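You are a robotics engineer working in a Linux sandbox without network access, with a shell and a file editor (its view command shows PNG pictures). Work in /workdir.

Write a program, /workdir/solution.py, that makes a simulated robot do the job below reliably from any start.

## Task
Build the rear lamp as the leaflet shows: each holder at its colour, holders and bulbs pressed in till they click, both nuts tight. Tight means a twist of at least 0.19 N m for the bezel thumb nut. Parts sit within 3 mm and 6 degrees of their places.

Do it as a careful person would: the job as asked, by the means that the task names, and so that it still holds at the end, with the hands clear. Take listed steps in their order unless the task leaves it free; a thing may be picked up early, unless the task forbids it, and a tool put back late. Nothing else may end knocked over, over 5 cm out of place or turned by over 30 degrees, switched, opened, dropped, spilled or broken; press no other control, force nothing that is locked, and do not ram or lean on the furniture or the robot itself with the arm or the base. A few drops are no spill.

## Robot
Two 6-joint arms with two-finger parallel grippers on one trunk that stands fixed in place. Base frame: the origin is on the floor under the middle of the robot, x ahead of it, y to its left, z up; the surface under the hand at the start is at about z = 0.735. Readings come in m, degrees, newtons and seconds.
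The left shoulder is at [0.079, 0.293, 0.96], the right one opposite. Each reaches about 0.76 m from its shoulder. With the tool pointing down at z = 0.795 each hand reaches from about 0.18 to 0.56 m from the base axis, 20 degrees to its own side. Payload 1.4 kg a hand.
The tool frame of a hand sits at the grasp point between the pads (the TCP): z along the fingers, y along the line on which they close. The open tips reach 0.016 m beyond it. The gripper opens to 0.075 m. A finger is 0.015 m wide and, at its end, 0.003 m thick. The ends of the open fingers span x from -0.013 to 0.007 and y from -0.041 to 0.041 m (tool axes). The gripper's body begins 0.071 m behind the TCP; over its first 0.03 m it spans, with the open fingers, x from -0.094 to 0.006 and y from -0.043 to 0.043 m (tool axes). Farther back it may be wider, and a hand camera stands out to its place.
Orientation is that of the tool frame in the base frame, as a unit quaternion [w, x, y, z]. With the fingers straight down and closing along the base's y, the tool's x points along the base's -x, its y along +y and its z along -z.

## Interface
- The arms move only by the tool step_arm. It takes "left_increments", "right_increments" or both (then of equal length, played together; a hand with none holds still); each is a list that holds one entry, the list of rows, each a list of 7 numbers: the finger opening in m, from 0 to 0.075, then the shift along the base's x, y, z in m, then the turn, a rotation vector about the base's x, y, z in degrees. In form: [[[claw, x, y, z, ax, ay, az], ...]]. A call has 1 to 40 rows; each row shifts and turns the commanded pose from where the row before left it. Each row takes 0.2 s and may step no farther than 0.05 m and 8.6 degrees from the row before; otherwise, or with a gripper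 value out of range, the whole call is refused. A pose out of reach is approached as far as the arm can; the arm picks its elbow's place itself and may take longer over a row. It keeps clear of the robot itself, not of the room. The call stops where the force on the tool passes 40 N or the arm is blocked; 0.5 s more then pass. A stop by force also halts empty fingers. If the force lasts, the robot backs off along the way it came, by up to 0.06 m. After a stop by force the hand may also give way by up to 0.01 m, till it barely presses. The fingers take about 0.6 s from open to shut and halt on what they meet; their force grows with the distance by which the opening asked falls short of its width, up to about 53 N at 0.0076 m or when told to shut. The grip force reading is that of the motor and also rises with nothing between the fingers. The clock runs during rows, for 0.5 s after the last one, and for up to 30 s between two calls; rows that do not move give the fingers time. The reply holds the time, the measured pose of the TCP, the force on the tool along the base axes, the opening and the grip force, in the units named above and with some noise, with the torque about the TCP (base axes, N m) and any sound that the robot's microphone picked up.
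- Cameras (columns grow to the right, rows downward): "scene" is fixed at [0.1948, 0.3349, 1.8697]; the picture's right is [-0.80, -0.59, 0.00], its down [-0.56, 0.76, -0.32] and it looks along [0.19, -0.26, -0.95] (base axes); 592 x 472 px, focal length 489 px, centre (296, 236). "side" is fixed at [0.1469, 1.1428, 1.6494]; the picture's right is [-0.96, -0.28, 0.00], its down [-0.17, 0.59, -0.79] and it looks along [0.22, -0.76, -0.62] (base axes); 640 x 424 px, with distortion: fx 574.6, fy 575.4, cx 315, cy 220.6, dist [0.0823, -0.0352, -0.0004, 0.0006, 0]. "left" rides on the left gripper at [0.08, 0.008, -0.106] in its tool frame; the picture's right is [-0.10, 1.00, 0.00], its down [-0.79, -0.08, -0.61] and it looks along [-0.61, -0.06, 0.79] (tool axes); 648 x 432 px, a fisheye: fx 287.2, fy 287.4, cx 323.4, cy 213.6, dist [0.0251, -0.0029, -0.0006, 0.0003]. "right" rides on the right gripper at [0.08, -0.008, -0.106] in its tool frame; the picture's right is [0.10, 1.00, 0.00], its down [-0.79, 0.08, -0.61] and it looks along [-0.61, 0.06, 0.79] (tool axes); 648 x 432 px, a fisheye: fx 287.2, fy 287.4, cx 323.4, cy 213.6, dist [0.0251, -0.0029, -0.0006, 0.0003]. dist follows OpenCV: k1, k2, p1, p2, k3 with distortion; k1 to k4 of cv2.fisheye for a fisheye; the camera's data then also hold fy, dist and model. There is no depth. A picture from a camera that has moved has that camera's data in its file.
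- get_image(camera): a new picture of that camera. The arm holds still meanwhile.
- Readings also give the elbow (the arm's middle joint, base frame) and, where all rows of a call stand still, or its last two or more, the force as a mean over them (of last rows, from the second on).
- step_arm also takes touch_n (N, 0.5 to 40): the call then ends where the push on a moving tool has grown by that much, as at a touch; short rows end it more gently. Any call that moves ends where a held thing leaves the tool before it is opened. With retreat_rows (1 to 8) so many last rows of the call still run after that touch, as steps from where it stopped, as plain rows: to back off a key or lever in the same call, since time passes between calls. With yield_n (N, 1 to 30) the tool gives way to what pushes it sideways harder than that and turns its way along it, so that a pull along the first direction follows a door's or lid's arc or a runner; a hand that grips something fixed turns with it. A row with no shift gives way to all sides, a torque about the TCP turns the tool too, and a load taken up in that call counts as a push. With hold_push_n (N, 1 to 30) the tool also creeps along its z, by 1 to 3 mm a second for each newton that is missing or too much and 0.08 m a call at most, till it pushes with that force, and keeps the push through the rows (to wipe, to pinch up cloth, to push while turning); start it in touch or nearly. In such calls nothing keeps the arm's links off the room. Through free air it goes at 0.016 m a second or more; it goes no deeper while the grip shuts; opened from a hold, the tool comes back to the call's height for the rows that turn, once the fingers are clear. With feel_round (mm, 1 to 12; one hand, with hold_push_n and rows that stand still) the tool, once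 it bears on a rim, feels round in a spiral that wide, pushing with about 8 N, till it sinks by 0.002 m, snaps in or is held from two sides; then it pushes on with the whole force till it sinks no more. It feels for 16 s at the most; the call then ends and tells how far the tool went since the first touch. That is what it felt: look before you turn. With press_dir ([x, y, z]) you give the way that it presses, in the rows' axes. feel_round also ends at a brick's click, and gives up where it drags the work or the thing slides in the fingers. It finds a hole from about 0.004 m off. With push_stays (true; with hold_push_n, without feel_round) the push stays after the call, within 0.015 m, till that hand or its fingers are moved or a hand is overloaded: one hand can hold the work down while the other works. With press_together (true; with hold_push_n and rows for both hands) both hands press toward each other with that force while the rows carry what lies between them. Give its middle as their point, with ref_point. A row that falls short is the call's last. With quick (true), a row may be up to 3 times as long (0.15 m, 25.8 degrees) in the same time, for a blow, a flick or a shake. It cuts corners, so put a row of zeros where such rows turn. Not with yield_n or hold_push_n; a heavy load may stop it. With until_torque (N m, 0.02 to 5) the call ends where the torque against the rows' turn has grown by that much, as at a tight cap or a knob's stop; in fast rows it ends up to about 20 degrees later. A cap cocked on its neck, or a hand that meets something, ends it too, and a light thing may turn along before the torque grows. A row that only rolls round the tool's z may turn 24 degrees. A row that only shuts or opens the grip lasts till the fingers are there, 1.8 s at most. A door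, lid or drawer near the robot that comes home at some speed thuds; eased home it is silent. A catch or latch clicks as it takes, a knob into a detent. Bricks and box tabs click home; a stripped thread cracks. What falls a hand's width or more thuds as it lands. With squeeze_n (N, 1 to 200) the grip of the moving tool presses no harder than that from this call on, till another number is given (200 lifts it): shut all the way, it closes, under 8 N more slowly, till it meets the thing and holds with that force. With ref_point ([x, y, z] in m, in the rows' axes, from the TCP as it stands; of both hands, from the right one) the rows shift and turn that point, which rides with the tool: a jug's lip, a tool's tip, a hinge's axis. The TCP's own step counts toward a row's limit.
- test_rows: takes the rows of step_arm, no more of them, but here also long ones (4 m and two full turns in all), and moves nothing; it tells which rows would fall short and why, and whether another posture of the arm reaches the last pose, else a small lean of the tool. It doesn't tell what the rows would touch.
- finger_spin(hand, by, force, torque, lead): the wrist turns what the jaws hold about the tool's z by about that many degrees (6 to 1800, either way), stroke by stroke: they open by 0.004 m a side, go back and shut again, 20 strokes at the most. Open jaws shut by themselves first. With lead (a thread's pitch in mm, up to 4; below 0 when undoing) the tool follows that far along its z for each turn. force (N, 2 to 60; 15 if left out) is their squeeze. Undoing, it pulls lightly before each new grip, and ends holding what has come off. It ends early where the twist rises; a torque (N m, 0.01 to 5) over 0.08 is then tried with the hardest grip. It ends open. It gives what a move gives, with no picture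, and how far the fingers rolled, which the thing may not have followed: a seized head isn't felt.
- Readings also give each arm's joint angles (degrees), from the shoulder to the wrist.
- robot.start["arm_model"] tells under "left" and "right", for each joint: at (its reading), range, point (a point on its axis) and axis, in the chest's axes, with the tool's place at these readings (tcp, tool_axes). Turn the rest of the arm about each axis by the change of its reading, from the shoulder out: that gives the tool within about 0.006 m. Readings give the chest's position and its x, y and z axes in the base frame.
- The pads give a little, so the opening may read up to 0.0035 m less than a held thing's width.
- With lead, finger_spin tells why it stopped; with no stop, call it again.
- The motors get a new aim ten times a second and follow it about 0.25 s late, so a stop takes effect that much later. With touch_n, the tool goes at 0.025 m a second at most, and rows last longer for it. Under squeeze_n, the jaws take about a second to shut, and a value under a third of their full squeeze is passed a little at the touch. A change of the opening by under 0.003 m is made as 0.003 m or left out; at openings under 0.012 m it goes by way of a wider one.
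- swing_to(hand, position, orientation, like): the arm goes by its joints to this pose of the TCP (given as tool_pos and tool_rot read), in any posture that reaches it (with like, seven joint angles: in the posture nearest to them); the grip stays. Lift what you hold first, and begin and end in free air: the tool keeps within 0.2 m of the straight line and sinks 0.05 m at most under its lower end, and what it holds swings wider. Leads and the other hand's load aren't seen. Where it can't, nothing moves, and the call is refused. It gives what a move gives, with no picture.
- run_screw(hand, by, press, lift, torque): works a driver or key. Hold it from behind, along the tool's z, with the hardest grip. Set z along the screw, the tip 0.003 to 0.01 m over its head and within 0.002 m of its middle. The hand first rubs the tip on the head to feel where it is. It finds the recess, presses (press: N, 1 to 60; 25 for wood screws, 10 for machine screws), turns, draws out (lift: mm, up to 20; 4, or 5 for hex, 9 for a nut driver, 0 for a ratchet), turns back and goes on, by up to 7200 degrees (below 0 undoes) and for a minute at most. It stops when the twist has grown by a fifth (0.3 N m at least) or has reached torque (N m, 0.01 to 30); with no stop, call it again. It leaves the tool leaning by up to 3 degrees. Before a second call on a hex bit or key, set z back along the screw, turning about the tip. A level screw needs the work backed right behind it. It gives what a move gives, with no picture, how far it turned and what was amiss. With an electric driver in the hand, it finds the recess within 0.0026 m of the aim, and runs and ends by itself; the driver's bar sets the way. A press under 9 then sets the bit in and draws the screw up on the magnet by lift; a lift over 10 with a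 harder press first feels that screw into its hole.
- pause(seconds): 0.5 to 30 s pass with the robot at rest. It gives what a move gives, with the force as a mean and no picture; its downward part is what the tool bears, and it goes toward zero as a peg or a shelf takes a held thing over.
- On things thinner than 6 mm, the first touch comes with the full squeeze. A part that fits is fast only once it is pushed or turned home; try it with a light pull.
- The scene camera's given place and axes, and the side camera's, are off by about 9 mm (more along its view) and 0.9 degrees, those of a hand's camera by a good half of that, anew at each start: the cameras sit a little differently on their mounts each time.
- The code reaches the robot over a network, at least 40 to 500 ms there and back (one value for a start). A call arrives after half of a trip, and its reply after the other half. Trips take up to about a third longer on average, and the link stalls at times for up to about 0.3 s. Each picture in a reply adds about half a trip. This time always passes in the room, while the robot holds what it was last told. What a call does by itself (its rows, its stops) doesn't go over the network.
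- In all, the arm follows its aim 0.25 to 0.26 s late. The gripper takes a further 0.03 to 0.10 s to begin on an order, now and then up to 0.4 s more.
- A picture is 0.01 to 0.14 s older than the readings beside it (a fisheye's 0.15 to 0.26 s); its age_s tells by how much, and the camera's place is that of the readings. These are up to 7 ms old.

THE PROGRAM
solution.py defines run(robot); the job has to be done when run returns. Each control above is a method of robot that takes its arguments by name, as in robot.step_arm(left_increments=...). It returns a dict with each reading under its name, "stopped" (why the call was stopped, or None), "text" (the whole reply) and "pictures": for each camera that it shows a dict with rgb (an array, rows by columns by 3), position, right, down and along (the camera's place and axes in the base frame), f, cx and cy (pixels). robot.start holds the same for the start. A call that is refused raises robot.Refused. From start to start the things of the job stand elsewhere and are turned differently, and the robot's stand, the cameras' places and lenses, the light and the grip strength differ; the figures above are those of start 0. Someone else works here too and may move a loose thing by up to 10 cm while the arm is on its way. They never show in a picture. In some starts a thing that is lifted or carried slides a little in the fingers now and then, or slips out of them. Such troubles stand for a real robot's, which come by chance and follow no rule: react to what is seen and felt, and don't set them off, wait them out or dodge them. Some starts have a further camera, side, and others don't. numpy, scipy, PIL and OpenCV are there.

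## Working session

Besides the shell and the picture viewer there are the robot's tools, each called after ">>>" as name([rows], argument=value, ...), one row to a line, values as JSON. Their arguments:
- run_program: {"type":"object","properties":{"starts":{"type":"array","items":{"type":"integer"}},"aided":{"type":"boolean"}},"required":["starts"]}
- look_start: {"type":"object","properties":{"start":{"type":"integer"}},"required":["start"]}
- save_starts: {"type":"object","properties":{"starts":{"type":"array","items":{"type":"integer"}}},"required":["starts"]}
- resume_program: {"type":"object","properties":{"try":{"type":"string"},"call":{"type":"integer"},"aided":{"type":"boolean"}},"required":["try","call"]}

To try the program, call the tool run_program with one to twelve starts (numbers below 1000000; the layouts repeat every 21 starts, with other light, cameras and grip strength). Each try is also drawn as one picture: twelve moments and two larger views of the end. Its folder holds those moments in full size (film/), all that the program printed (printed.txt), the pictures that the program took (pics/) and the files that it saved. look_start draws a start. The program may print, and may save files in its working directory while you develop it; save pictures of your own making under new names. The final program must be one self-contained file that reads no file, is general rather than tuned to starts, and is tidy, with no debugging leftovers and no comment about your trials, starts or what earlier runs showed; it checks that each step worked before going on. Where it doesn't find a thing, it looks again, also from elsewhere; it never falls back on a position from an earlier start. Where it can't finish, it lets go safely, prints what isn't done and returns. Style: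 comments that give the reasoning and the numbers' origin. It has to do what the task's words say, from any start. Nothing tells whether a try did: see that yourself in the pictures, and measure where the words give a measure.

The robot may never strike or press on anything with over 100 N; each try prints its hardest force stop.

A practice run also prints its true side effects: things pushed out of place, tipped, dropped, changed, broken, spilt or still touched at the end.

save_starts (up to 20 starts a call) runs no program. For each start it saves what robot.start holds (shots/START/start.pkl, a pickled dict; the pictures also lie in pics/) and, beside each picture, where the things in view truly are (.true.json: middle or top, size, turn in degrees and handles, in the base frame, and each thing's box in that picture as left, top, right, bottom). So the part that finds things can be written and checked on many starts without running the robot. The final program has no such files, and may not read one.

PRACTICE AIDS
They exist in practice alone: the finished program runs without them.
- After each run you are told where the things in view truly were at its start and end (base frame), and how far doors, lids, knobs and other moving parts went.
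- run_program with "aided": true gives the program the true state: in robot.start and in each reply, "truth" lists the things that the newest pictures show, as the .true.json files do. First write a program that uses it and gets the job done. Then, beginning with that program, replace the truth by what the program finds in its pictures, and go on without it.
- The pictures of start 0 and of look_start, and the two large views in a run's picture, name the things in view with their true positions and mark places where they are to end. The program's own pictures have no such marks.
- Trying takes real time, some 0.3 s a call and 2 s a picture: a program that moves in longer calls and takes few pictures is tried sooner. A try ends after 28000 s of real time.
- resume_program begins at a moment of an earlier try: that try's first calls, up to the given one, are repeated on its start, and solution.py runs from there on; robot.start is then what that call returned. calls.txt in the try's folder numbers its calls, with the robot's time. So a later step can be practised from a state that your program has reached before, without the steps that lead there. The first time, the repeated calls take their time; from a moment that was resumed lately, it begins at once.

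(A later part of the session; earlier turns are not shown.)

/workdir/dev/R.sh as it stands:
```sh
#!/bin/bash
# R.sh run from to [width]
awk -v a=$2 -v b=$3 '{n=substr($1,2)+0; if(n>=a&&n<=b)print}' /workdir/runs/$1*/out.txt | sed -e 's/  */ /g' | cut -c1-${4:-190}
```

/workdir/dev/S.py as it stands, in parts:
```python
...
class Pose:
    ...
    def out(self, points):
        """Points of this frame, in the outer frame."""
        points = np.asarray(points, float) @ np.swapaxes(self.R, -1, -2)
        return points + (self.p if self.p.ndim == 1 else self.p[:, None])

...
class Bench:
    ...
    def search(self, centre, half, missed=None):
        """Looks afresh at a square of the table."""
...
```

View /workdir/tmp/m.png

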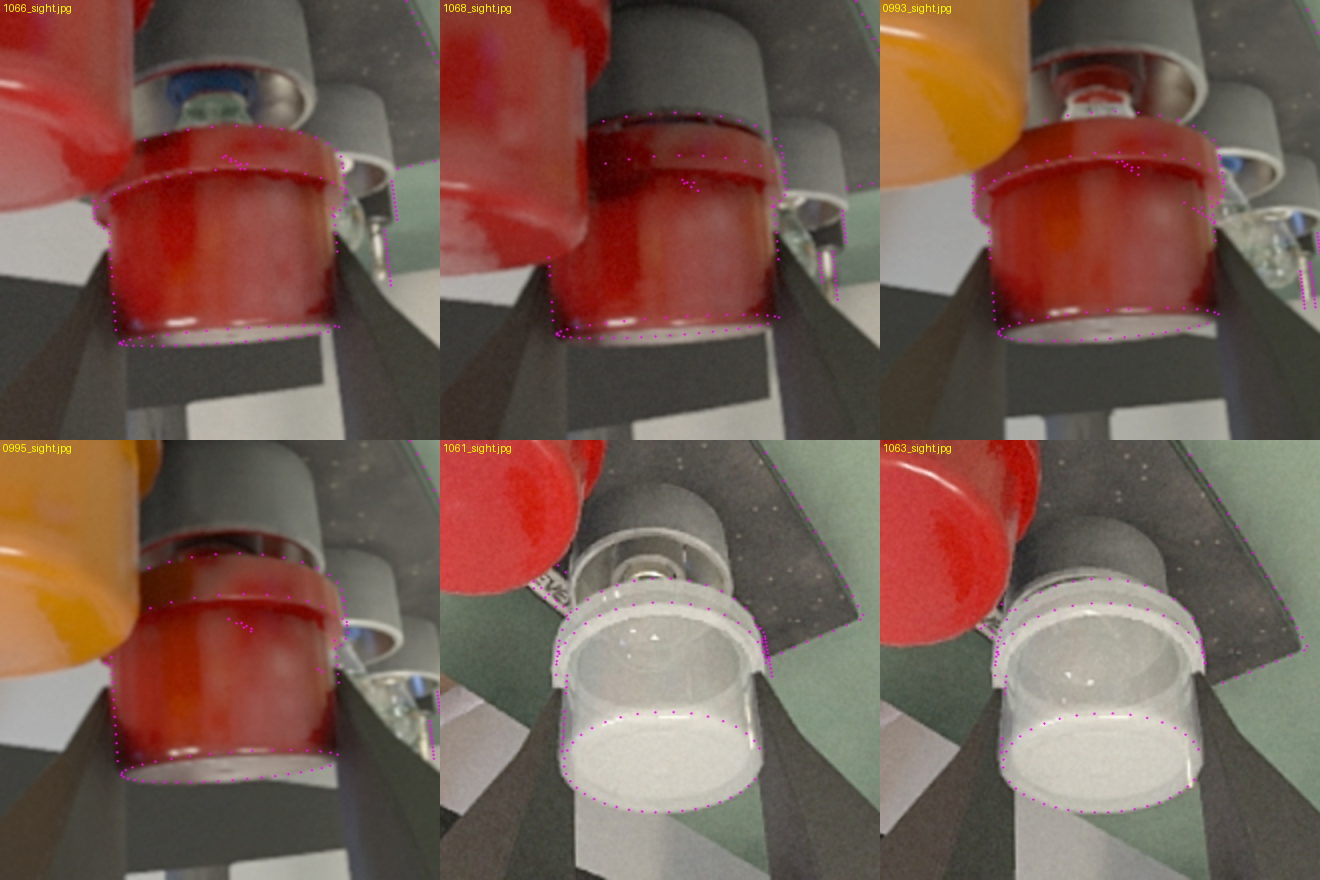

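```bash
cd /workdir && dev/R.sh 034_start219 1064 1095 200; dev/R.sh 034_start219 1140 1170 200; grep -E "^\[10(6[4-9])\]" runs/034_start219/joints.txt | sed -e 's/  */ /g'; echo; grep -h "MOVED clear signal" runs/034_start219/out.txt runs/034_start216/out.txt;  grep -h "MOVED .*holder" runs/034_start216/out.txt
```

```text
[1065] hover 1 [-0.57 0.17 -2.7 ]
[1066] push 44.00 0 -> [ 0.15 -0.65 1.32 -0.42 0.12 0.11] [ 1.75 -2.17 0.24] 
[1067] push 40.00 2.50 -> [-0.43 -0.87 4.18 -0.7 -0.03 0.32] [ 0.59 -0.2 3.63] 
[1068] push 52.00 0 -> [-2.43 1.08 -3.41 -0.08 0.45 0.14] [-0.14 0.73 -0.58] 
[1072] hover 0 [ 0.48 0.14 -0.64]
[1073] push 44.00 0 -> [ 1.56 -1.01 1.49 -0.19 -0.31 -0.07] [0.15 0.55 0.21] 
[1074] push 40.00 2.50 -> [ 1.71 -0.84 4.31 -0.26 -0.19 -0.02] [-1.22 1.49 3.31] 
[1075] push 52.00 0 -> [-0.87 0.62 -5.69 0.49 0.35 -0.12] [-0.12 0.07 -0.66] 
[1079] hover 0 [ 0.17 -0.12 -0.06]
[1080] push 44.00 0 -> [ 1.83 -2.21 4.35 -0.6 -0.53 -0.04] [-0.56 0.68 0.26] 
[1081] push 40.00 2.50 -> [ 0.91 -1.05 4.39 -0.55 -0.37 0.03] [ 0.8 -1.04 4.08] 
[1082] push 52.00 0 -> [-0.63 0.05 -1.25 -0.2 -0.04 0.05] [ 0.39 -0.1 -1.19] 
[1085] hover 0.50 [-0.16 0.43 1.12]
[1086] push 44.00 0 -> [ 0.14 -0.51 0.79 -0.21 -0.05 -0.04] [0.07 0.98 0.24] 
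[1087] push 40.00 2.50 -> [ 0.18 -0.77 4.2 0.23 -0.06 0.11] [-1.02 1.98 4.69] 
[1088] push 52.00 0 -> [-0.44 0.19 -6.73 0.4 0.31 0.05] [-0.47 0.48 -0.54] 
[1092] hover 0 [ 0.16 -0.01 1.5 ]
[1093] push 44.00 0 -> [-0.07 0.68 3.53 -0.06 -0.08 -0.05] [-0.65 0.65 -0.01] 
[1094] push 40.00 2.50 -> [-0.86 0.88 4.28 0.1 0.42 0.23] [-0.93 1.53 3.05] 
[1095] push 52.00 0 -> [-0.35 0.84 -1.28 0.39 0.6 0.18] [ 0.55 -0.52 -0.8 ] 
[1140] hover 1 [ 0.33 -0.5 1.67]
[1141] push 44.00 0 -> [ 0.19 -0.22 2.65 -0.13 -0.38 0.09] [ 0.66 -0.71 -0.09] 
[1142] push 40.00 2.50 -> [-0.18 0.31 4.56 -0.14 -0.41 -0.07] [ 1.03 -1.44 4. ] 
[1143] push 52.00 0 -> [-0.96 1.44 -2.27 0.25 -0.18 -0.13] [-0.42 0.22 -1.15] 
[1143] TROUBLE the clear lens does not go in
[1143] at insert:2443 < assemble:2361 < put_in:2328 < work:2591
[1144] MOVED clear lens [0.316, -0.097, 0.805] tilt 1 yaw 163.00
[1150] lowered 1 [ 2.99 -0.41 1.3 -0.11 -0.58 0.05] lag [ 2.05 4.22 2.77 -0.03 0.18 -0.18]
[1166] plate 6 0.81 [300.31 -1.22 735. ] -89.82 [0.49 0.48 0.33 0.07 0.1 0.1 ]
[1166] SEAT ('lens', 'amber') -102 6 [ 0.42 0.23 -0.04 0.07 -0. -0.1 ] 0.81
[1166] SEAT ('lens', 'red') -34 6 [-0.7 -0.06 -0.26 -0.02 0.31 -0.11] 0.72
[1166] SEAT ('lens', 'red') 34 6 [ 0.04 0.23 -12.22 0.57 -0.04 0.17] 0.22
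[1166] TROUBLE a lens does not sit right
[1166] at inspect_lamp:2290 < work:2583
[1167] MOVED red lens [0.301, -0.028, 0.794] tilt 24 yaw 158.00
[1167] MOVED clear lens [0.382, 0.298, 0.754] tilt 0 yaw -17.00
[1167] MOVED clear signal bulb [0.314, -0.1, 0.785] tilt 6 yaw 7.00
[1064] l raw [ 55.9 47.7 0. 72.9 49.1 70.8 -61.3] inv [-55.9 47.7 72.7 49.3 -19.2 -61.3] aim [-55.7 47.5 73.1 49. -19.4 -61.6] lag [ 0.8 1.2 -0.1 -0.2 0. -0.1] F [-0. 0. 0.]
[1065] l raw [ 56.1 47.6 0. 73.9 47.9 70.8 -61.2] inv [-56.1 47.7 73.9 48. -19.1 -61.2] aim [-55.8 46.9 74.4 47.8 -19.3 -61.2] lag [ 1.4 1.1 3.6 -0.5 -0.1 0.3] F [ 1. 0. -0.]
[1066] l raw [ 56. 47.3 0. 74.8 46.8 70.6 -60.9] inv [-56. 47.3 74.8 46.8 -19.5 -60.8] aim [-55.8 46.8 75.1 46.8 -19.4 -60.9] lag [ 1.2 1.5 2.3 -0. -0.2 0.1] F [ 2. -2. 0.]
[1067] l raw [ 56. 46.9 0. 75.7 45.9 70.5 -60.7] inv [-56. 46.9 75.7 45.8 -19.5 -60.5] aim [-55.8 47.9 75.9 46.4 -19. -60.9] lag [-0.6 6.9 -9.3 1.7 0.6 -0.1] F [ 1. -0. 4.]
[1068] l raw [ 56.1 46.8 0. 74.8 47.7 70.5 -60.7] inv [-56.1 46.8 74.7 47.7 -19.5 -60.7] aim [-55.8 46.2 74.2 48.3 -19.4 -60.9] lag [ 3.7 0. 7.1 -0.4 -0.5 0.1] F [-0. 1. -1.]
[1069] l raw [ 56.1 46.8 0. 74.5 47.8 70.8 -60.7] inv [-56. 46.7 74.6 47.7 -19.2 -60.7] aim [-55.8 46.4 73.4 48.8 -19. -61.1] lag [ 4.4 -0.8 7.5 -0.3 -0.6 -0.1] F [ 0. -0. -0.]

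[848]    MOVED clear signal bulb [0.311, -0.035, 0.784] tilt 0 yaw 53.00
[904]    MOVED clear signal bulb [0.312, -0.103, 0.784] tilt 0 yaw 7.00
[1167]    MOVED clear signal bulb [0.314, -0.1, 0.785] tilt 6 yaw 7.00
[828]    MOVED clear signal bulb [0.309, -0.035, 0.784] tilt 1 yaw 81.00
[916]    MOVED clear signal bulb [0.31, -0.102, 0.784] tilt 0 yaw -164.00
[1572]    MOVED clear signal bulb [0.258, -0.107, 0.785] tilt 11 yaw -175.00
[1572]    MOVED clear signal bulb [0.276, -0.038, 0.784] tilt 1 yaw 71.00
[291]    MOVED red bulb holder [0.31, 0.034, 0.76] tilt 0 yaw 50.00
[396]    MOVED blue bulb holder [0.31, -0.034, 0.76] tilt 1 yaw 15.00
[1572]    MOVED orange bulb holder [0.299, 0.097, 0.76] tilt 1 yaw 65.00
[1572]    MOVED red bulb holder [0.286, 0.029, 0.762] tilt 8 yaw 39.00
[1572]    MOVED blue bulb holder [0.276, -0.038, 0.76] tilt 1 yaw 5.00
```

```bash
cd /workdir && dev/R.sh 034_start216 1147 1960 170 | grep -E "checkpoint|TROUBLE|MOVED|SEAT|grip (l|r)|found (amber|red|clear) lens|purpose|plate|>>|stir" | grep -v "snap$"
```

```text
[1147] checkpoint 12 ('lens', 'amber') t=1803.8 real=2569 cpu=161 rss=349
[1438] found red lens [576.34 539.4 762.6 ] tilt 0.21 merit 0.96 [ 0.14 -0.17 0.05]
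[1438] found red lens [367.38 299.08 753.81] tilt 0.31 merit 0.96 [-208.82 -240.49 -8.74]
[1438] found clear lens [565.77 327.37 762.51] tilt 0.42 merit 0.87 [ 0. -0.22 0.23]
[1446] found amber lens [303.77 106.99 793.99] tilt 15.48 merit 0.56
[1458] purpose home
[1471] SEAT ('lens', 'amber') -102 1 [-0.58 0.64 0.95 0.32 0.3 0.01] 0.79
[1472] checkpoint 13 ('lens', 'red') t=2384.1 real=3198 cpu=211 rss=473
[1480] found red lens [576.2 539.46 762.64] tilt 0.11 merit 0.95 [-0.14 0.07 0.04]
[1480] grip red lens left cost 1.05 tilt 24.90 width 50.40 opening 61.40
[1495] purpose home
[1508] SEAT ('lens', 'red') -34 1 [-0.92 0.74 0.06 1.17 0.73 0.01] 0.51
[1509] MOVED red lens [0.309, 0.034, 0.794] tilt 0 yaw -4.00
[1509] checkpoint 14 ('lens', 'red') t=2434.2 real=3268 cpu=213 rss=473
[1517] found red lens [367.58 299. 753.34] tilt 0.13 merit 0.90 [ 0.2 -0.08 -0.46]
[1517] grip red lens left cost 0.00 tilt 0.13 width 50.40 opening 61.40
[1532] purpose home
[1544] SEAT ('lens', 'red') 34 1 [-0.69 0.4 0.87 0.43 0.1 0.05] 0.66
[1545] MOVED red lens [0.309, -0.034, 0.794] tilt 0 yaw -4.00
[1545] checkpoint 15 ('lens', 'clear') t=2484.9 real=3342 cpu=215 rss=473
[1553] found clear lens [565.9 327.22 762.46] tilt 0.03 merit 0.93 [ 0.13 -0.15 -0.05]
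[1568] purpose home
[1571] TROUBLE the housing is no longer where it was
[1572] MOVED rear lamp housing [0.282, -0.004, 0.771] tilt 0 yaw -100.00
[1572] MOVED reflector cup [0.263, -0.105, 0.768] tilt 0 yaw 43.00
[1572] MOVED amber lens [0.299, 0.098, 0.794] tilt 0 yaw -125.00
[1572] MOVED reflector cup [0.276, -0.037, 0.768] tilt 0 yaw 62.00
[1572] MOVED red lens [0.275, -0.037, 0.794] tilt 0 yaw -14.00
[1572] MOVED reflector cup [0.286, 0.03, 0.768] tilt 0 yaw 8.00
[1572] MOVED red lens [0.287, 0.03, 0.794] tilt 0 yaw -14.00
[1572] MOVED reflector cup [0.299, 0.097, 0.768] tilt 0 yaw 29.00
[1572] MOVED clear lens [0.298, -0.108, 0.81] tilt 1 yaw -141.00
[1572] MOVED orange bulb holder [0.299, 0.097, 0.76] tilt 1 yaw 65.00
[1572] MOVED amber flasher bulb [0.299, 0.097, 0.784] tilt 1 yaw -126.00
[1572] MOVED red bulb holder [0.286, 0.029, 0.762] tilt 8 yaw 39.00
[1572] MOVED clear signal bulb [0.258, -0.107, 0.785] tilt 11 yaw -175.00
[1572] MOVED blue bulb holder [0.276, -0.038, 0.76] tilt 1 yaw 5.00
[1572] MOVED clear signal bulb [0.276, -0.038, 0.784] tilt 1 yaw 71.00
[1594] plate 6 0.19 [287.02 -6.35 735. ] -91.91 [0.22 0.25 0.28 0.07 0.03 0.1 ]
[1628] plate 22 0.72 [272.31 -7.08 735. ] -99.79 [0.7 0.87 0.51 0.11 0.09 0.18]
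[1628] SEAT ('lens', 'amber') -102 22 [ 0.24 1.29 -0.11 0.76 0.3 -1.59] 0.76
[1628] SEAT ('lens', 'red') -34 22 [-0.7 0.25 -0.16 -0.3 0.48 -0.6 ] 0.81
[1628] SEAT ('lens', 'red') 34 22 [-0.42 -1.02 -0.24 -0.53 0.44 0.66] 0.77
[1654] checkpoint 15 ('lens', 'clear') t=2686.8 real=3584 cpu=229 rss=473
[1663] found clear lens [369.74 299.28 753.45] tilt 0.06 merit 0.95 [ 0.18 -0.61 -1.83]
[1679] purpose home
[1691] SEAT ('lens', 'clear') 102 1 [-0.95 0.1 -0.06 -0.55 0.41 0.04] 0.83
[1692] MOVED clear lens [0.264, -0.105, 0.794] tilt 0 yaw 138.00
[1705] plate 6 0.74 [272.59 -6.3 735. ] -99.97 [0.7 0.68 0.94 0.09 0.09 0.15]
[1705] SEAT ('lens', 'amber') -102 6 [ 0.24 1.27 0.43 1.49 -0.09 -0.14] 0.54
[1705] SEAT ('lens', 'red') -34 6 [-0.58 0.32 -0.31 0.12 0.72 0.24] 0.77
[1705] SEAT ('lens', 'red') 34 6 [-0.25 -1.03 -0.63 -0.55 0.36 0.08] 0.78
[1705] SEAT ('lens', 'clear') 102 6 [-0.99 -0.13 -0.52 -0.32 0.32 -0.25] 0.91
[1705] checkpoint 16 ('bezel', 'grey') t=2768.5 real=3675 cpu=233 rss=473
[1719] plate 6 0.61 [599.28 69.51 759. ] -87.84 [1.08 0.9 1.07 0.16 0.16 0.09]
[1744] checkpoint bezel staged
[1754] plate 5 0.21 [315.62 362.94 744. ] -58.45 [0.15 0.92 0.86 0.08 0.03 0.11]
[1782] plate 19 0.86 [320.1 360.35 735. ] -58.19 [0.44 0.25 0.43 0.11 0.06 0.12]
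[1806] stir 19.00 0.00 [23.63 24.89]
[1807] stir 19.00 2.00 [21.33 23.95]
[1808] stir 19.00 3.00 [18.58 20.03]
[1809] stir 10.00 1.50 [12.23 12.17]
[1810] stir 2.00 1.50 [3.24 3.2 ]
[1811] stir -3.00 1.50 [ 0.29 -0.59]
[1815] SEAT bezel 0 1 [-0.26 -0.15 -0.62 -0.07 1.72 0.38] 0.83
[1816] MOVED lamp bezel [0.282, -0.004, 0.786] tilt 0 yaw -99.00
[1829] plate 6 0.77 [272.92 -8.99 735. ] -99.92 [0.75 1.14 0.86 0.13 0.06 0.22]
[1829] SEAT bezel 0 6 [-0.29 0. -2.38 0.45 0.25 0.26] 0.61
[1829] checkpoint 17 ('nut', 'brass') t=3000.1 real=4170 cpu=247 rss=473
[1850] purpose stand
[1879] purpose home
[1901] checkpoint 18 ('nut', 'brass') t=3110.4 real=4566 cpu=252 rss=473
[1922] purpose home
[1957] plate 6 0.74 [272.01 -8.54 735. ] -100.05 [0.58 0.51 0.49 0.09 0.07 0.09]
```

```bash
cd /workdir && grep -h ">>" runs/034*/out.txt | sed -e 's/^\[[0-9]*\]//' | cut -c1-110 | sort | uniq -c | sort -rn | head; echo; dev/R.sh 034_start218 250 400 190 | grep -v "lowered"; echo; dev/R.sh 034_start218 1505 1545 190
```

```text
     58     >> step_arm heard: snap
      2     >> step_arm stopped in row 2 (left hand): the force on the tool passed its limit at 42 N (the readings are
      1     >> step_arm stopped in row 9 (left hand): the held thing left the tool; the commanded pose is now the meas
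      1     >> step_arm stopped in row 7 (left hand): the force on the tool passed its limit at 43 N (the readings are
      1     >> step_arm stopped in row 3 (left hand): the force on the tool passed its limit at 41 N (the readings are
      1     >> step_arm right hand out of reach, approached as far as the arm can: row 4 (row 4: the arm would meet th
      1     >> step_arm right hand out of reach, approached as far as the arm can: row 2 (row 2: the arm would meet th
      1     >> step_arm heard: snap / stopped in row 5 (right hand): the force on the tool passed its limit at 40 N (t

[251] hover 0.50 [-0.66 0.01 -0.49]
[255] shut 21.80 of 22.80 55.20 [ 1.59 -0.17 -0.75 -0.03 -0.03 0.23]
[257] SLID? 0.31 0.52 [-2. -0.07 0.6 0.1 0.22 -0. ]
[257] SLID
[257] in hand 0.52 [ 0.25 -0.07 -0.15 0.1 0.22 -0. ] TRUE d [-8.6 -6.4 3. ] tilt 1 mine 1.9
[257] purpose home
[260] in hand 0.65 [-0.2 0.15 0.25 0.2 0.01 -0. ] TRUE d [-2.7 -6.8 3.9] tilt 1 mine 0.0
[260] sight q [ 52.48 35.2 100.62 47.07 0.62 55.14] 0.94 276 drift [-0.54 0.39 0. -0.25 0.09 0.01] moved in tool [ 1.12 -1.45 -0.41 0.09 -0.32 0.11]
[262] in hand 0.69 [-0.13 0.29 0.24 -0.07 0.14 0. ] TRUE d [-3.9 -6.5 4.3] tilt 1 mine 0.7
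[262] sight q [ 52.11 36.56 100.34 46.45 0.62 55.39] 0.94 256 drift [-0.37 0.12 0.03 -0.26 0.11 0.02] moved in tool [ 0.38 -0.51 -0.22 0.04 0.01 0.07]
[265] hover 0.50 [-0.12 -0.06 -0.2 ]
[266] push 18.00 0 -> [-0.54 -0.51 0.78 0.01 0.16 -0.11] [ 0.01 -0.1 0.08] 
[267] push 13.00 9 -> [-1.61 -1.35 2.87 -0.38 0.58 -0.12] [-0.97 0.87 11.73] 
[268] push 10.00 10 -> [-1.06 -0.62 5.81 -0.26 0.36 0.05] [-0.24 1.72 15.93] 
[269] push 10.00 15 -> [-1.39 -0.87 5.59 -0.35 0.42 0.04] [-0.96 0.76 18.61] 
[270] push 10.00 20 -> [-1.59 -0.89 4.89 -0.36 0.42 0.14] [-1.07 0.62 23.5 ] 
[271] push 10.00 25 -> [-3.07 6.45 -3.48 1.21 0.68 0.5 ] [-0.49 1.12 23.17] 
[272] push 10.00 30 -> [-5.03 4.33 -5.47 0.82 1.1 0.5 ] [-1.09 0.23 28.33] 
[273] push 10.00 35 -> [-6.2 2.5 -8.44 0.5 1.61 0.49] [-1.98 0.72 31.33] 
[274] push 1.56 0 -> [ 4.12 4.53 5.8 0.87 -0.9 0.09] [ 0.2 -0.1 3.56] 
[280] sight q [-61.31 37.08 91.19 50.02 -0.68 -88.02] 0.30 82 drift [ 0.66 0.11 1.01 -0.02 0.25 -0.17] moved in tool [-0.52 0.3 0.48 -0.1 0.15 -0.18]
[280] TROUBLE the thing is no longer where it was
[280] at reach_for:2134 < make_fast:2383 < assemble:2374 < put_in:2328 < work:2591
[281] MOVED red bulb holder [0.296, -0.037, 0.766] tilt 9 yaw 60.00
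[295] plate 6 0.90 [300.01 -1.78 735. ] 89.61 [0.88 0.87 0.42 0.1 0.06 0.1 ]
[321] found red holder [297.95 -32.4 765.62] tilt 4.43 merit 0.84 [-3.13 2.32 2.47]
[321] checkpoint 1 ('holder', 'red') t=569.2 real=725 cpu=94 rss=347
[330] found red holder [299.5 -32.87 765.03] tilt 8.75 merit 0.97 [ 1.55 -0.47 -0.59]
[334] sight q [-49.66 41.02 84.55 52.98 -1.06 66. ] 0.24 87 drift [ 0.06 0.64 0.04 -0.05 0.31 -0.16] moved in tool [-0.34 -0.78 -0.1 -0.04 -0.33 -0.19]
[334] TROUBLE the thing is no longer where it was
[334] at reach_for:2134 < make_fast:2383 < put_in:2325 < work:2591
[349] plate 6 0.90 [299.89 -1.56 735. ] 89.64 [0.53 0.78 0.29 0.09 0.08 0.08]
[375] found red holder [298.66 -31.98 765.39] tilt 4.65 merit 0.81 [-1.68 3.11 0.19]
[375] checkpoint 1 ('holder', 'red') t=679.1 real=836 cpu=104 rss=347
[384] found red holder [299.32 -32.84 764.8 ] tilt 8.64 merit 0.96 [ 0.66 -0.87 -0.59]
[387] sight q [ 53.75 29.04 104.35 49.14 0.57 83.63] 0.53 88 drift [-0.93 -0.08 -0.21 -0.16 0.13 0.05] moved in tool [ 0.4 -1.3 -0.36 0.19 -0.08 0.14]
[389] sight q [ 53.7 31.86 105.69 45.12 0.29 83.87] 0.36 86 drift [-1.42 -0.07 -0.21 -0.15 0.12 0.08] moved in tool [ 0.22 -0.32 0.08 -0.05 -0.04 0.06]
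[391] hover 1 [ 0.38 -0.46 -0.46]
[395] shut 21.60 of 22.80 55.50 [ 0.03 -0.5 0.61 -0.23 0.12 -0.03]
[396] push 10.00 10 -> [-1.09 0.39 2.85 -0.17 0.19 -0. ] [-1.91 -0.64 12.37] 
[397] push 10.00 15 -> [-1.56 0.24 2.18 -0.06 0.15 -0. ] [-0.55 -0.36 16.59] 
[398] push 10.00 20 -> [-1.21 -0.23 0.93 0.04 0.11 0. ] [-0.44 0.01 21.89] 
[399] push 10.00 25 -> [-1.93 -1.13 -1.53 -0.27 0.23 -0.01] [-0.25 -0.57 24.67] 
[400] push 10.00 30 -> [-4.39 -3.86 -5.13 -0.83 0.68 0.09] [-0.73 -0.91 27.68] 

[1515] found brass nut [401.04 -1. 743.36] tilt 0.06 merit 0.81 [-0.99 -1.86 -1.57]
[1515] grip brass nut left cost 0.00 tilt 0.06 width 24.00 opening 35.00
[1517] lowered 42 [-1.51 -1.91 -1.28 -0.28 0.35 -0.76] lag [ 2.25 3.76 -3.4 0.53 0.07 0.4 ]
[1518] sight q [-46.2 55.99 63.17 59.56 -1.2 -43.06] 0.54 68 drift [-1.21 0.94 0.53 0.06 0.02 0.02] moved in tool [-0.59 0.42 -0.09 0.46 -0.31 0.09]
[1519] lowered 22 [-1.1 0.14 1.6 0.21 0.13 -0.27] lag [ 3.3 3.64 -4.98 0.32 -0.05 0.67]
[1520] sight q [-45.92 57.7 63.93 57.45 -1.19 -42.86] 0.25 68 drift [ 0.7 -0.77 -0.02 -0.08 -0.07 -0.09] moved in tool [ 2.43 -2.47 -0.28 0.44 -0.13 -0.04]
[1520] TROUBLE the thing is no longer where it was
[1520] at reach_for:2134 < pick_up:2157 < take:2305 < put_in:2326 < work:2591
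[1536] plate 6 0.68 [299.08 -1.51 735. ] 89.60 [0.69 0.97 0.33 0.08 0.05 0.1 ]
```

```bash
cd /workdir && dev/R.sh 034_start218 900 965 190 | grep -v "lowered" | head -42;  dev/R.sh 034_start218 1020 1130 190 | grep -v "lowered" | head -50; echo; dev/R.sh 034_start214 596 680 190
```

```text
[901] sight q [-23.74 68.19 42.94 55.08 -10.98 -26.13] 0.67 74 drift [-0.94 -1.69 1.19 0.17 -0.06 -0.12] moved in tool [ 0.12 1.21 -1.23 0.07 0.79 -0.67]
[905] hover 0 [0.51 0.23 1.61]
[909] shut 24.50 of 24.00 28.60 [-0.07 0.02 -1.85 -0.39 -0.03 -0.01]
[911] in hand 0.61 [-1.1 0.27 0.06 0.15 1.54 0.77] TRUE d [-9.6 -5.6 0.9] tilt 85 mine 83.7
[911] purpose lay
[913] in hand 0.77 [-0.98 0.18 -0.63 0.16 1.56 0.79] TRUE d [-7.9 -6.4 0.3] tilt 83 mine 81.6
[926] found clear bulb [ 338.67 -435.85 745.59] tilt 81.06 merit 0.78 [-0.53 -1.42 0.71]
[926] grip clear bulb right cost 3.48 tilt 31.06 width 24.00 opening 35.00
[929] sight q [ -0.81 35.46 117.48 40.89 -30.39 73.96] 0.76 68 drift [ 0.24 -0.45 0.03 -0.03 -0. -0.01] moved in tool [-0.41 1.44 -0.25 0.27 -0.38 -0.3 ]
[931] sight q [ -0.79 38.21 118.06 36.48 -30.38 74.41] 0.64 68 drift [ 0.06 -0.15 -0.07 -0.01 -0.01 0.05] moved in tool [ 0.19 0.11 -0.17 -0.76 0.02 0.87]
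[933] hover 1 [0.27 0.05 0.91]
[937] shut 24.50 of 24.00 26.80 [ 1.81 0.11 -0.4 0.01 -0.41 -0.02]
[939] SLID? 0.47 0.71 [ 0.33 -0.16 3.1 -0.01 -0.08 0. ]
[939] SLID
[939] in hand 0.71 [-0.42 -0.16 0.85 -0.01 -0.08 0. ] TRUE d [-7.7 -5.3 1.8] tilt 81 mine 80.7
[939] purpose loose
[942] SLID? 0.79 0.66 [-0.42 0.47 -0.78 -0.23 0.07 0.28]
[942] in hand 0.79 [ 0.29 0.34 -0.35 -0.92 -0.07 1.09] TRUE d [-2.8 -4.9 -0.2] tilt 1 mine 1.2
[942] sight q [45.16 48.73 74.85 57.77 50.6 91.85] 0.75 120 drift [-0.56 0.08 0.57 -0.06 -0. -0.04] moved in tool [ 1.29 -1.24 -1.03 -0.09 -0.07 -0.04]
[944] in hand 0.77 [ 0.24 0.23 -0.34 -1.05 -0.59 1.24] TRUE d [-2.2 -5.6 -0.8] tilt 2 mine 0.7
[944] sight q [44.91 48.85 77.81 53.62 50.79 91.85] 0.79 168 drift [-0.13 0.21 0.83 -0.07 0.01 -0.01] moved in tool [ 0.15 0.35 -0.14 0.09 0.01 0.04]
[945] hover 2 [-0.45 -0.48 -0.34]
[946] push 36.31 0 -> [-0.03 0.65 2.55 0.31 0.14 -0.01] [0.27 0.34 0.1 ] 
[947] push 31.31 2.50 -> [-0.44 0.34 6.83 0.16 0.04 0.05] [-0.41 -0.18 3.49] 
[948] push 44.31 0 -> [-1.72 -1.43 -2.55 -0.15 0.41 0.12] [-0.26 -0.12 -0.63] 
[953] hover 0 [-0.12 0.02 1.39]
[954] push 36.31 0 -> [ 0.62 0.49 2.49 0.03 -0.02 0.06] [-1.27 -0.92 1.37] 
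[955] push 31.31 2.50 -> [-0. 0.72 6.96 -0.07 0.01 0.11] [-1.05 -1.1 3.91] 
[956] push 44.31 0 -> [ 0.06 0.43 -2.14 -0.26 0.29 0.27] [ 0.29 0.13 -0.24] 
[958] hover 1 [ 0.15 -0.44 1.57]
[959] push 36.31 0 -> [-0.14 0.53 4.02 0.24 -0.26 0.19] [-0.3 -0.18 0. ] 
[960] push 31.31 2.50 -> [-1.29 0.83 5.61 0.4 -0.25 -0.02] [-0.51 -0.06 3.66] 
[961] push 44.31 0 -> [-3.27 -0.3 -3.75 -0.31 0.24 0.02] [ 0.02 0.08 -1.06] 
[964] hover 0.50 [0.07 0.02 0.28]
[965] push 36.31 0 -> [ 0.9 -1.34 2.95 -0.13 -0.17 -0.18] [-1.16 -0.3 0.49] 
[1020] push 31.31 2.50 -> [-0.4 0.85 7.81 0.06 0.22 -0.32] [-0.39 -0.77 4.22] 
[1021] push 44.31 0 -> [-1.76 0.2 -3.49 0.06 0.6 -0.34] [-0.78 -0.6 -0.52] 
[1021] TROUBLE the clear bulb does not go in
[1021] at insert:2443 < assemble:2361 < put_in:2328 < work:2591
[1022] MOVED clear signal bulb [0.302, 0.095, 0.799] tilt 12 yaw -136.00
[1044] plate 6 0.79 [300.03 -2.39 735. ] 89.68 [0.53 1.07 0.48 0.17 0.08 0.08]
[1070] checkpoint 11 ('bulb', 'clear') t=1797.5 real=2446 cpu=158 rss=347
[1079] found clear bulb [ 351.97 -446.46 745.78] tilt 80.91 merit 0.73 [ 8.59 -10.35 -14.27]
[1079] grip clear bulb right cost 4.22 tilt 25.91 width 24.00 opening 35.00
[1082] sight q [-32.11 60.93 64.99 82.82 5.38 -10.2 ] 0.68 70 drift [0.06 0.01 0.23 0.01 0.01 0.02] moved in tool [ 0.16 0.03 0.57 -0.4 -0.09 0.55]
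[1084] sight q [-31.99 63.03 65.49 80.05 5.46 -10.34] 0.62 70 drift [-0.05 -0.52 0.78 -0. 0.01 0.01] moved in tool [ 0.25 1.07 0.76 -0.13 0.17 0.12]
[1087] hover 0.50 [-0.49 0.34 -0.43]
[1091] shut 24.50 of 24.00 27.00 [ 0.12 -0.07 1.4 0.14 -0.11 -0.23]
[1093] in hand 0.67 [ 0.18 0.1 -0.05 0.08 -0.23 -0.12] TRUE d [-8.2 -3.3 0.6] tilt 82 mine 81.3
[1093] purpose loose
[1096] in hand 0.73 [ 0.22 -0.09 -0.3 0.37 -0.2 -0.53] TRUE d [-2.6 -5.4 -0.3] tilt 1 mine 0.8
[1096] sight q [ 57.5 25.04 128.61 -26. 1.65 3.13] 0.75 98 drift [ 0.2 -0.05 -0.16 0.19 0.03 0.05] moved in tool [ 0.25 0.53 -0.69 0.39 0.1 0.2 ]
[1098] in hand 0.76 [ 0.16 -0.02 -0.14 0.43 -0.14 -0.62] TRUE d [-2.3 -4.8 -1. ] tilt 1 mine 0.7
[1098] sight q [ 57.25 26.78 128.87 -28.24 1.93 3.12] 0.83 81 drift [ 0.03 0.52 -0.11 -0.02 -0.03 -0.02] moved in tool [ 1.03 -0.91 -0.79 -0.23 -0.21 0.01]
[1100] hover 1 [-0.3 0.03 0.27]
[1101] push 36.31 0 -> [-0.08 0.34 1.73 0.38 0.07 -0.23] [-0.18 0.13 0.69] 
[1102] push 31.31 2.50 -> [ 0.26 1.32 0.47 0.5 -0.04 -0.06] [1.09 1.71 1.05] 
[1103] push 27.51 2.50 -> [ 0.16 0.84 -0.13 0.44 0.05 -0.04] [0.95 1.64 0.87] 
[1104] push 27.37 0 -> [0.14 0.72 0.39 0.38 0.05 0.08] [0.11 0.61 0.47] 
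[1110] sight q [-34.61 21.12 110.7 47.62 -0.81 50.71] 0.28 59 drift [ 1.49 -0.41 0.91 -0.3 -0.03 -0.09] moved in tool [ 0.53 0.59 0.06 -0.23 -0.28 -0.25]
[1112] sight q [-34.67 22.82 112.83 43.41 -0.74 50.8 ] 0.37 57 drift [-0.71 0.38 -0.01 -0.09 -0.01 -0.03] moved in tool [-1.67 -1.79 -0.93 0.19 -0.02 0.08]
[1114] hover 1 [0.39 0.45 0.07]
[1118] shut 24.40 of 24.00 27.50 [-0.36 -0.33 -1.18 -0.03 0.12 -0. ]
[1119] push 24.51 10 -> [ 0.88 1.29 2.08 -0. 0. 0.11] [-0.33 0.32 11.54] 
[1120] push 24.51 15 -> [ 0.6 1.19 1.58 -0. 0. 0. ] [-0.11 -0.08 15.78] 
[1121] >> step_arm heard: snap
[1121] push 24.51 20 -> [ 0.52 1.63 0.3 0.22 0.03 -0. ] [-0.06 0.35 20.5 ] 
[1122] push 24.80 0 -> [-0.38 -1.13 1.97 -0.35 0.07 -0.11] [-0.31 0.17 2.12] 
[1125] MOVED clear signal bulb [0.299, 0.096, 0.784] tilt 1 yaw 147.00

[596] sight q [-49.44 43.34 82.27 55.25 1.72 61.47] 0.85 419 drift [-0.04 -0.02 -1.08 0.02 0.18 -0.01] moved in tool [-1.1 0.28 -1.25 -0.01 -0.05 -0.01]
[596] SEAT ('cup', 'grey') 34 1 [-0.36 -0.07 -0.27 -0.19 -0.92 0. ] 0.72
[597] MOVED reflector cup [0.302, -0.033, 0.768] tilt 0 yaw -99.00
[598] checkpoint 7 ('cup', 'grey') t=1013.0 real=1427 cpu=127 rss=357
[606] found grey cup [442.36 565.77 751.58] tilt 14.17 merit 0.64 [-0.53 0.29 -0.42]
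[606] grip grey cup left cost 0.10 tilt 14.17 width 50.40 opening 61.40
[608] lowered 42 [-0.28 -0.48 -0.46 -0.05 -0.27 -0.48] lag [-0.75 0.72 3.18 0.22 -0.5 0.04]
[609] sight q [ 34.57 46.95 78.16 43.45 -6.12 -36.88] 0.16 152 drift [ 8.28 -4.19 4.06 -0.27 -0.41 -0.04] moved in tool [10.57 5.25 0.47 -0.83 0.55 0.1 ]
[609] TROUBLE the thing is no longer where it was
[609] at reach_for:2134 < pick_up:2157 < take:2305 < put_in:2326 < work:2591
[610] MOVED reflector cup [0.406, 0.619, 0.748] tilt 0 yaw -83.00
[624] plate 6 0.90 [300.96 -1.67 735. ] -90.23 [0.72 0.65 0.34 0.09 0.1 0.07]
[624] SEAT ('cup', 'grey') -102 6 [ 0.13 0.2 -0.48 0.32 0.32 0.01] 0.85
[624] SEAT ('cup', 'grey') -34 6 [-0.22 0.01 -0.5 -0.01 -0.31 -0.16] 0.80
[624] SEAT ('cup', 'grey') 34 6 [-0.19 -0.03 -0.5 -0.32 -0.55 0.03] 0.84
[651] found grey cup [408.58 615.48 747.75] tilt 0.19 merit 0.76 [-31.64 48.74 -3.75]
[651] checkpoint 7 ('cup', 'grey') t=1115.3 real=1529 cpu=134 rss=357
[659] found grey cup [408.34 616.5 747.72] tilt 0.15 merit 0.70 [-0.23 1.02 -0.03]
[659] grip grey cup left cost 0.00 tilt 0.15 width 50.40 opening 61.40
[661] lowered 42 [-0.05 0.42 1.87 0.18 -0.04 0.16] lag [-0.99 -1.04 -0.93 -0.6 0.32 0.05]
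[662] sight q [47.1 50.58 72.44 57.22 2.26 94.25] 0.69 153 drift [-0.81 0.22 0.31 -0.03 0.01 0. ] moved in tool [ 0.39 -0.71 -0.58 0.33 -1.13 0.03]
[663] lowered 22 [-0.96 0.45 0.56 -0.55 -0.23 -0.05] lag [-0.12 -1.5 -1.5 -0.05 0.56 0.09]
[664] sight q [46.82 52.71 73.59 54.17 2.76 94.33] 0.67 154 drift [-1.11 0.87 0.45 0.07 0.07 0. ] moved in tool [ 1.01 0.14 -0.7 -0.37 1.32 0.05]
[666] hover 1 [-0.21 -0.61 -0.31]
[668] lowered 0 [ 0.72 0.43 0.56 0.16 -0.4 -0.05] lag [-2.05 -1.71 -2.12 -0.39 0.49 -0.18]
[670] shut 49.90 of 50.40 26.90 [ 0.58 -0.07 -1.65 0.1 -0.26 -0.2 ]
[672] SLID? 0.34 0.80 [-2.53 -0.1 -0.75 -0.18 0.03 0. ]
[672] SLID
[672] in hand 0.80 [ 0.47 -0.1 -0.75 -0.18 0.03 0. ] TRUE d [-4.6 3.4 0.3] tilt 1 mine 1.1
[672] purpose home
[675] lowered 0 [ 0.18 0.78 2.77 -0.19 -0.03 0.06] lag [-1.61 -1.57 -0.2 0.11 0.06 -0.72]
[676] in hand 0.78 [ 0.75 -0.15 -1.18 0.04 0.04 0. ] TRUE d [ 1. 3.9 -0.5] tilt 0 mine 0.0
[676] sight q [ -64.04 49.55 70.73 60.07 0.76 -103.93] 0.79 223 drift [-0.37 0.23 -0.54 -0.02 0.07 0.03] moved in tool [ 0.08 0.76 -1.22 0. 0.04 0.03]
[677] lowered 0 [-0.98 0.02 -2.08 0.32 0.23 -0.22] lag [-0.63 -1.49 1.86 -0.2 -0.16 -0.49]
[678] in hand 0.76 [ 0.69 -0.13 -1.12 0.01 -0.04 0. ] TRUE d [ 1.2 3.2 -0.8] tilt 1 mine 0.2
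[678] sight q [ -64.19 51.1 71.11 58.37 0.82 -104.05] 0.75 228 drift [-0.12 -0.16 -0.03 -0. 0.07 0. ] moved in tool [-0.93 -0.92 -0.21 0.09 -0.1 -0.03]
[680] hover 1 [-0.25 -0.15 -0.33]
```

```bash
cd /workdir && dev/R.sh 034_start218 228 256 190; cat > dev/a2.py <<'E'
import re,glob,sys,numpy as np,collections
D=collections.defaultdict(list)
for f in sorted(glob.glob('/workdir/runs/%s*/out.txt'%sys.argv[1])):
    kind=None;last=None
    for l in open(f):
        m=re.search(r"checkpoint \d+ \('(\w+)', '(\w+)'",l)
        if m: kind=m[1]
        m=re.search(r"^\[(\d+)\] in hand (\S+) .*TRUE d \[(.*?)\] tilt (\d+) mine (\S+)",l)
        if m: last=(f.split('/')[3][9:],m[1],float(m[2]),np.array(m[3].split(),float),int(m[4]),float(m[5]))
        if ' push ' in l and last: D[kind].append(last);last=None
for k,L in D.items():
    z=np.array([x[3][2] for x in L]);print(k,len(L),'z',z.mean().round(2),z.std().round(2),np.sort(z).round(1))
    print('   tilt',sorted(x[4] for x in L))
E
python3 dev/a2.py 034
```

```text
[228] push 13.00 9 -> [ 1.27 -0.9 0.48 0.06 0.06 0.07] [-0.22 0.06 10.34] 
[229] push 10.00 10 -> [ 0.37 -0.7 1.45 -0.03 0.2 0.04] [ 0.01 -0.85 11.96] 
[230] >> step_arm heard: snap
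[230] push 10.00 15 -> [ 0.56 -0.83 -0.72 -0.05 0.09 0.04] [ 0.16 -0.34 17.15] 
[231] push 9.27 0 -> [-0.44 1.08 0.8 0.41 0.25 0.01] [-0.59 -0.41 1.44] 
[235] checkpoint 1 ('holder', 'red') t=415.0 real=538 cpu=82 rss=347
[243] found red holder [ 455.15 -438.82 759.77] tilt 0.17 merit 1.02 [ 0.13 0.07 -0.25]
[243] grip red holder right cost 0.00 tilt 0.17 width 22.80 opening 33.80
[245] lowered 42 [ 0.37 -0.65 0.75 -0.03 0.22 -0.26] lag [ 1.48 -0.16 -0.3 -0.37 0.39 0.06]
[246] sight q [-14.5 47.12 76.31 60.26 -1.06 57.42] 0.83 81 drift [ 0.19 0.4 0.81 -0.1 -0.16 -0.05] moved in tool [ 0.1 -0.13 0.45 -0.28 0.45 0.05]
[247] lowered 22 [ 1.63 0.52 0.16 -0.13 0.04 -0.21] lag [-0.19 -0.62 -0.48 -0.21 0.36 0.26]
[248] sight q [-14.23 49.71 76.89 57.6 -1.32 57.27] 0.73 81 drift [ 0.69 -0.91 2.32 -0.03 -0.44 -0.12] moved in tool [-0.23 0.84 1.06 -0.08 0.16 0.05]
[251] hover 0.50 [-0.66 0.01 -0.49]
[253] lowered 0 [ 1.39 0.03 0.14 -0.02 -0.03 -0.03] lag [-0.12 -2.35 -1.44 -0.21 0.27 0.3 ]
[255] shut 21.80 of 22.80 55.20 [ 1.59 -0.17 -0.75 -0.03 -0.03 0.23]
holder 24 z 0.66 1.06 [-0.3 -0.3 -0.3 -0.2 -0.1  0.  -0.   0.1  0.1  0.2  0.2  0.2  0.2  0.4
  0.5  0.6  0.7  0.9  1.   1.1  1.9  2.3  2.3  4.3]
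   tilt [0, 0, 0, 0, 0, 0, 0, 0, 0, 0, 0, 1, 1, 1, 1, 1, 1, 1, 1, 1, 1, 1, 1, 1]
cup 31 z 0.12 0.59 [-1.5 -0.9 -0.8 -0.8 -0.6 -0.6 -0.3 -0.2 -0.  -0.   0.1  0.1  0.1  0.1
  0.2  0.2  0.2  0.2  0.3  0.4  0.5  0.5  0.5  0.5  0.5  0.6  0.7  0.7
  0.8  1.   1.1]
   tilt [0, 0, 0, 0, 0, 0, 0, 0, 1, 1, 1, 1, 1, 1, 1, 1, 1, 1, 1, 1, 2, 2, 2, 2, 2, 2, 2, 2, 2, 2, 2]
bulb 22 z 0.39 1.49 [-2.2 -1.8 -1.7 -1.4 -1.1 -1.  -0.8 -0.4 -0.4  0.4  0.4  0.4  0.6  1.5
  1.5  1.7  1.9  1.9  2.1  2.1  2.4  2.5]
   tilt [0, 0, 0, 1, 1, 1, 1, 1, 1, 2, 2, 2, 2, 2, 2, 2, 2, 2, 3, 5, 6, 7]
lens 26 z 0.28 0.58 [-0.9 -0.7 -0.4 -0.3 -0.3 -0.3 -0.3 -0.2 -0.   0.1  0.2  0.2  0.3  0.4
  0.4  0.5  0.5  0.5  0.6  0.7  0.8  1.   1.   1.1  1.2  1.2]
   tilt [0, 0, 0, 0, 0, 0, 0, 0, 0, 1, 1, 1, 1, 1, 1, 1, 1, 1, 1, 1, 1, 1, 1, 1, 1, 2]
bezel 4 z -2.5 0.71 [-3.1 -2.9 -2.7 -1.3]
   tilt [0, 0, 1, 1]
```

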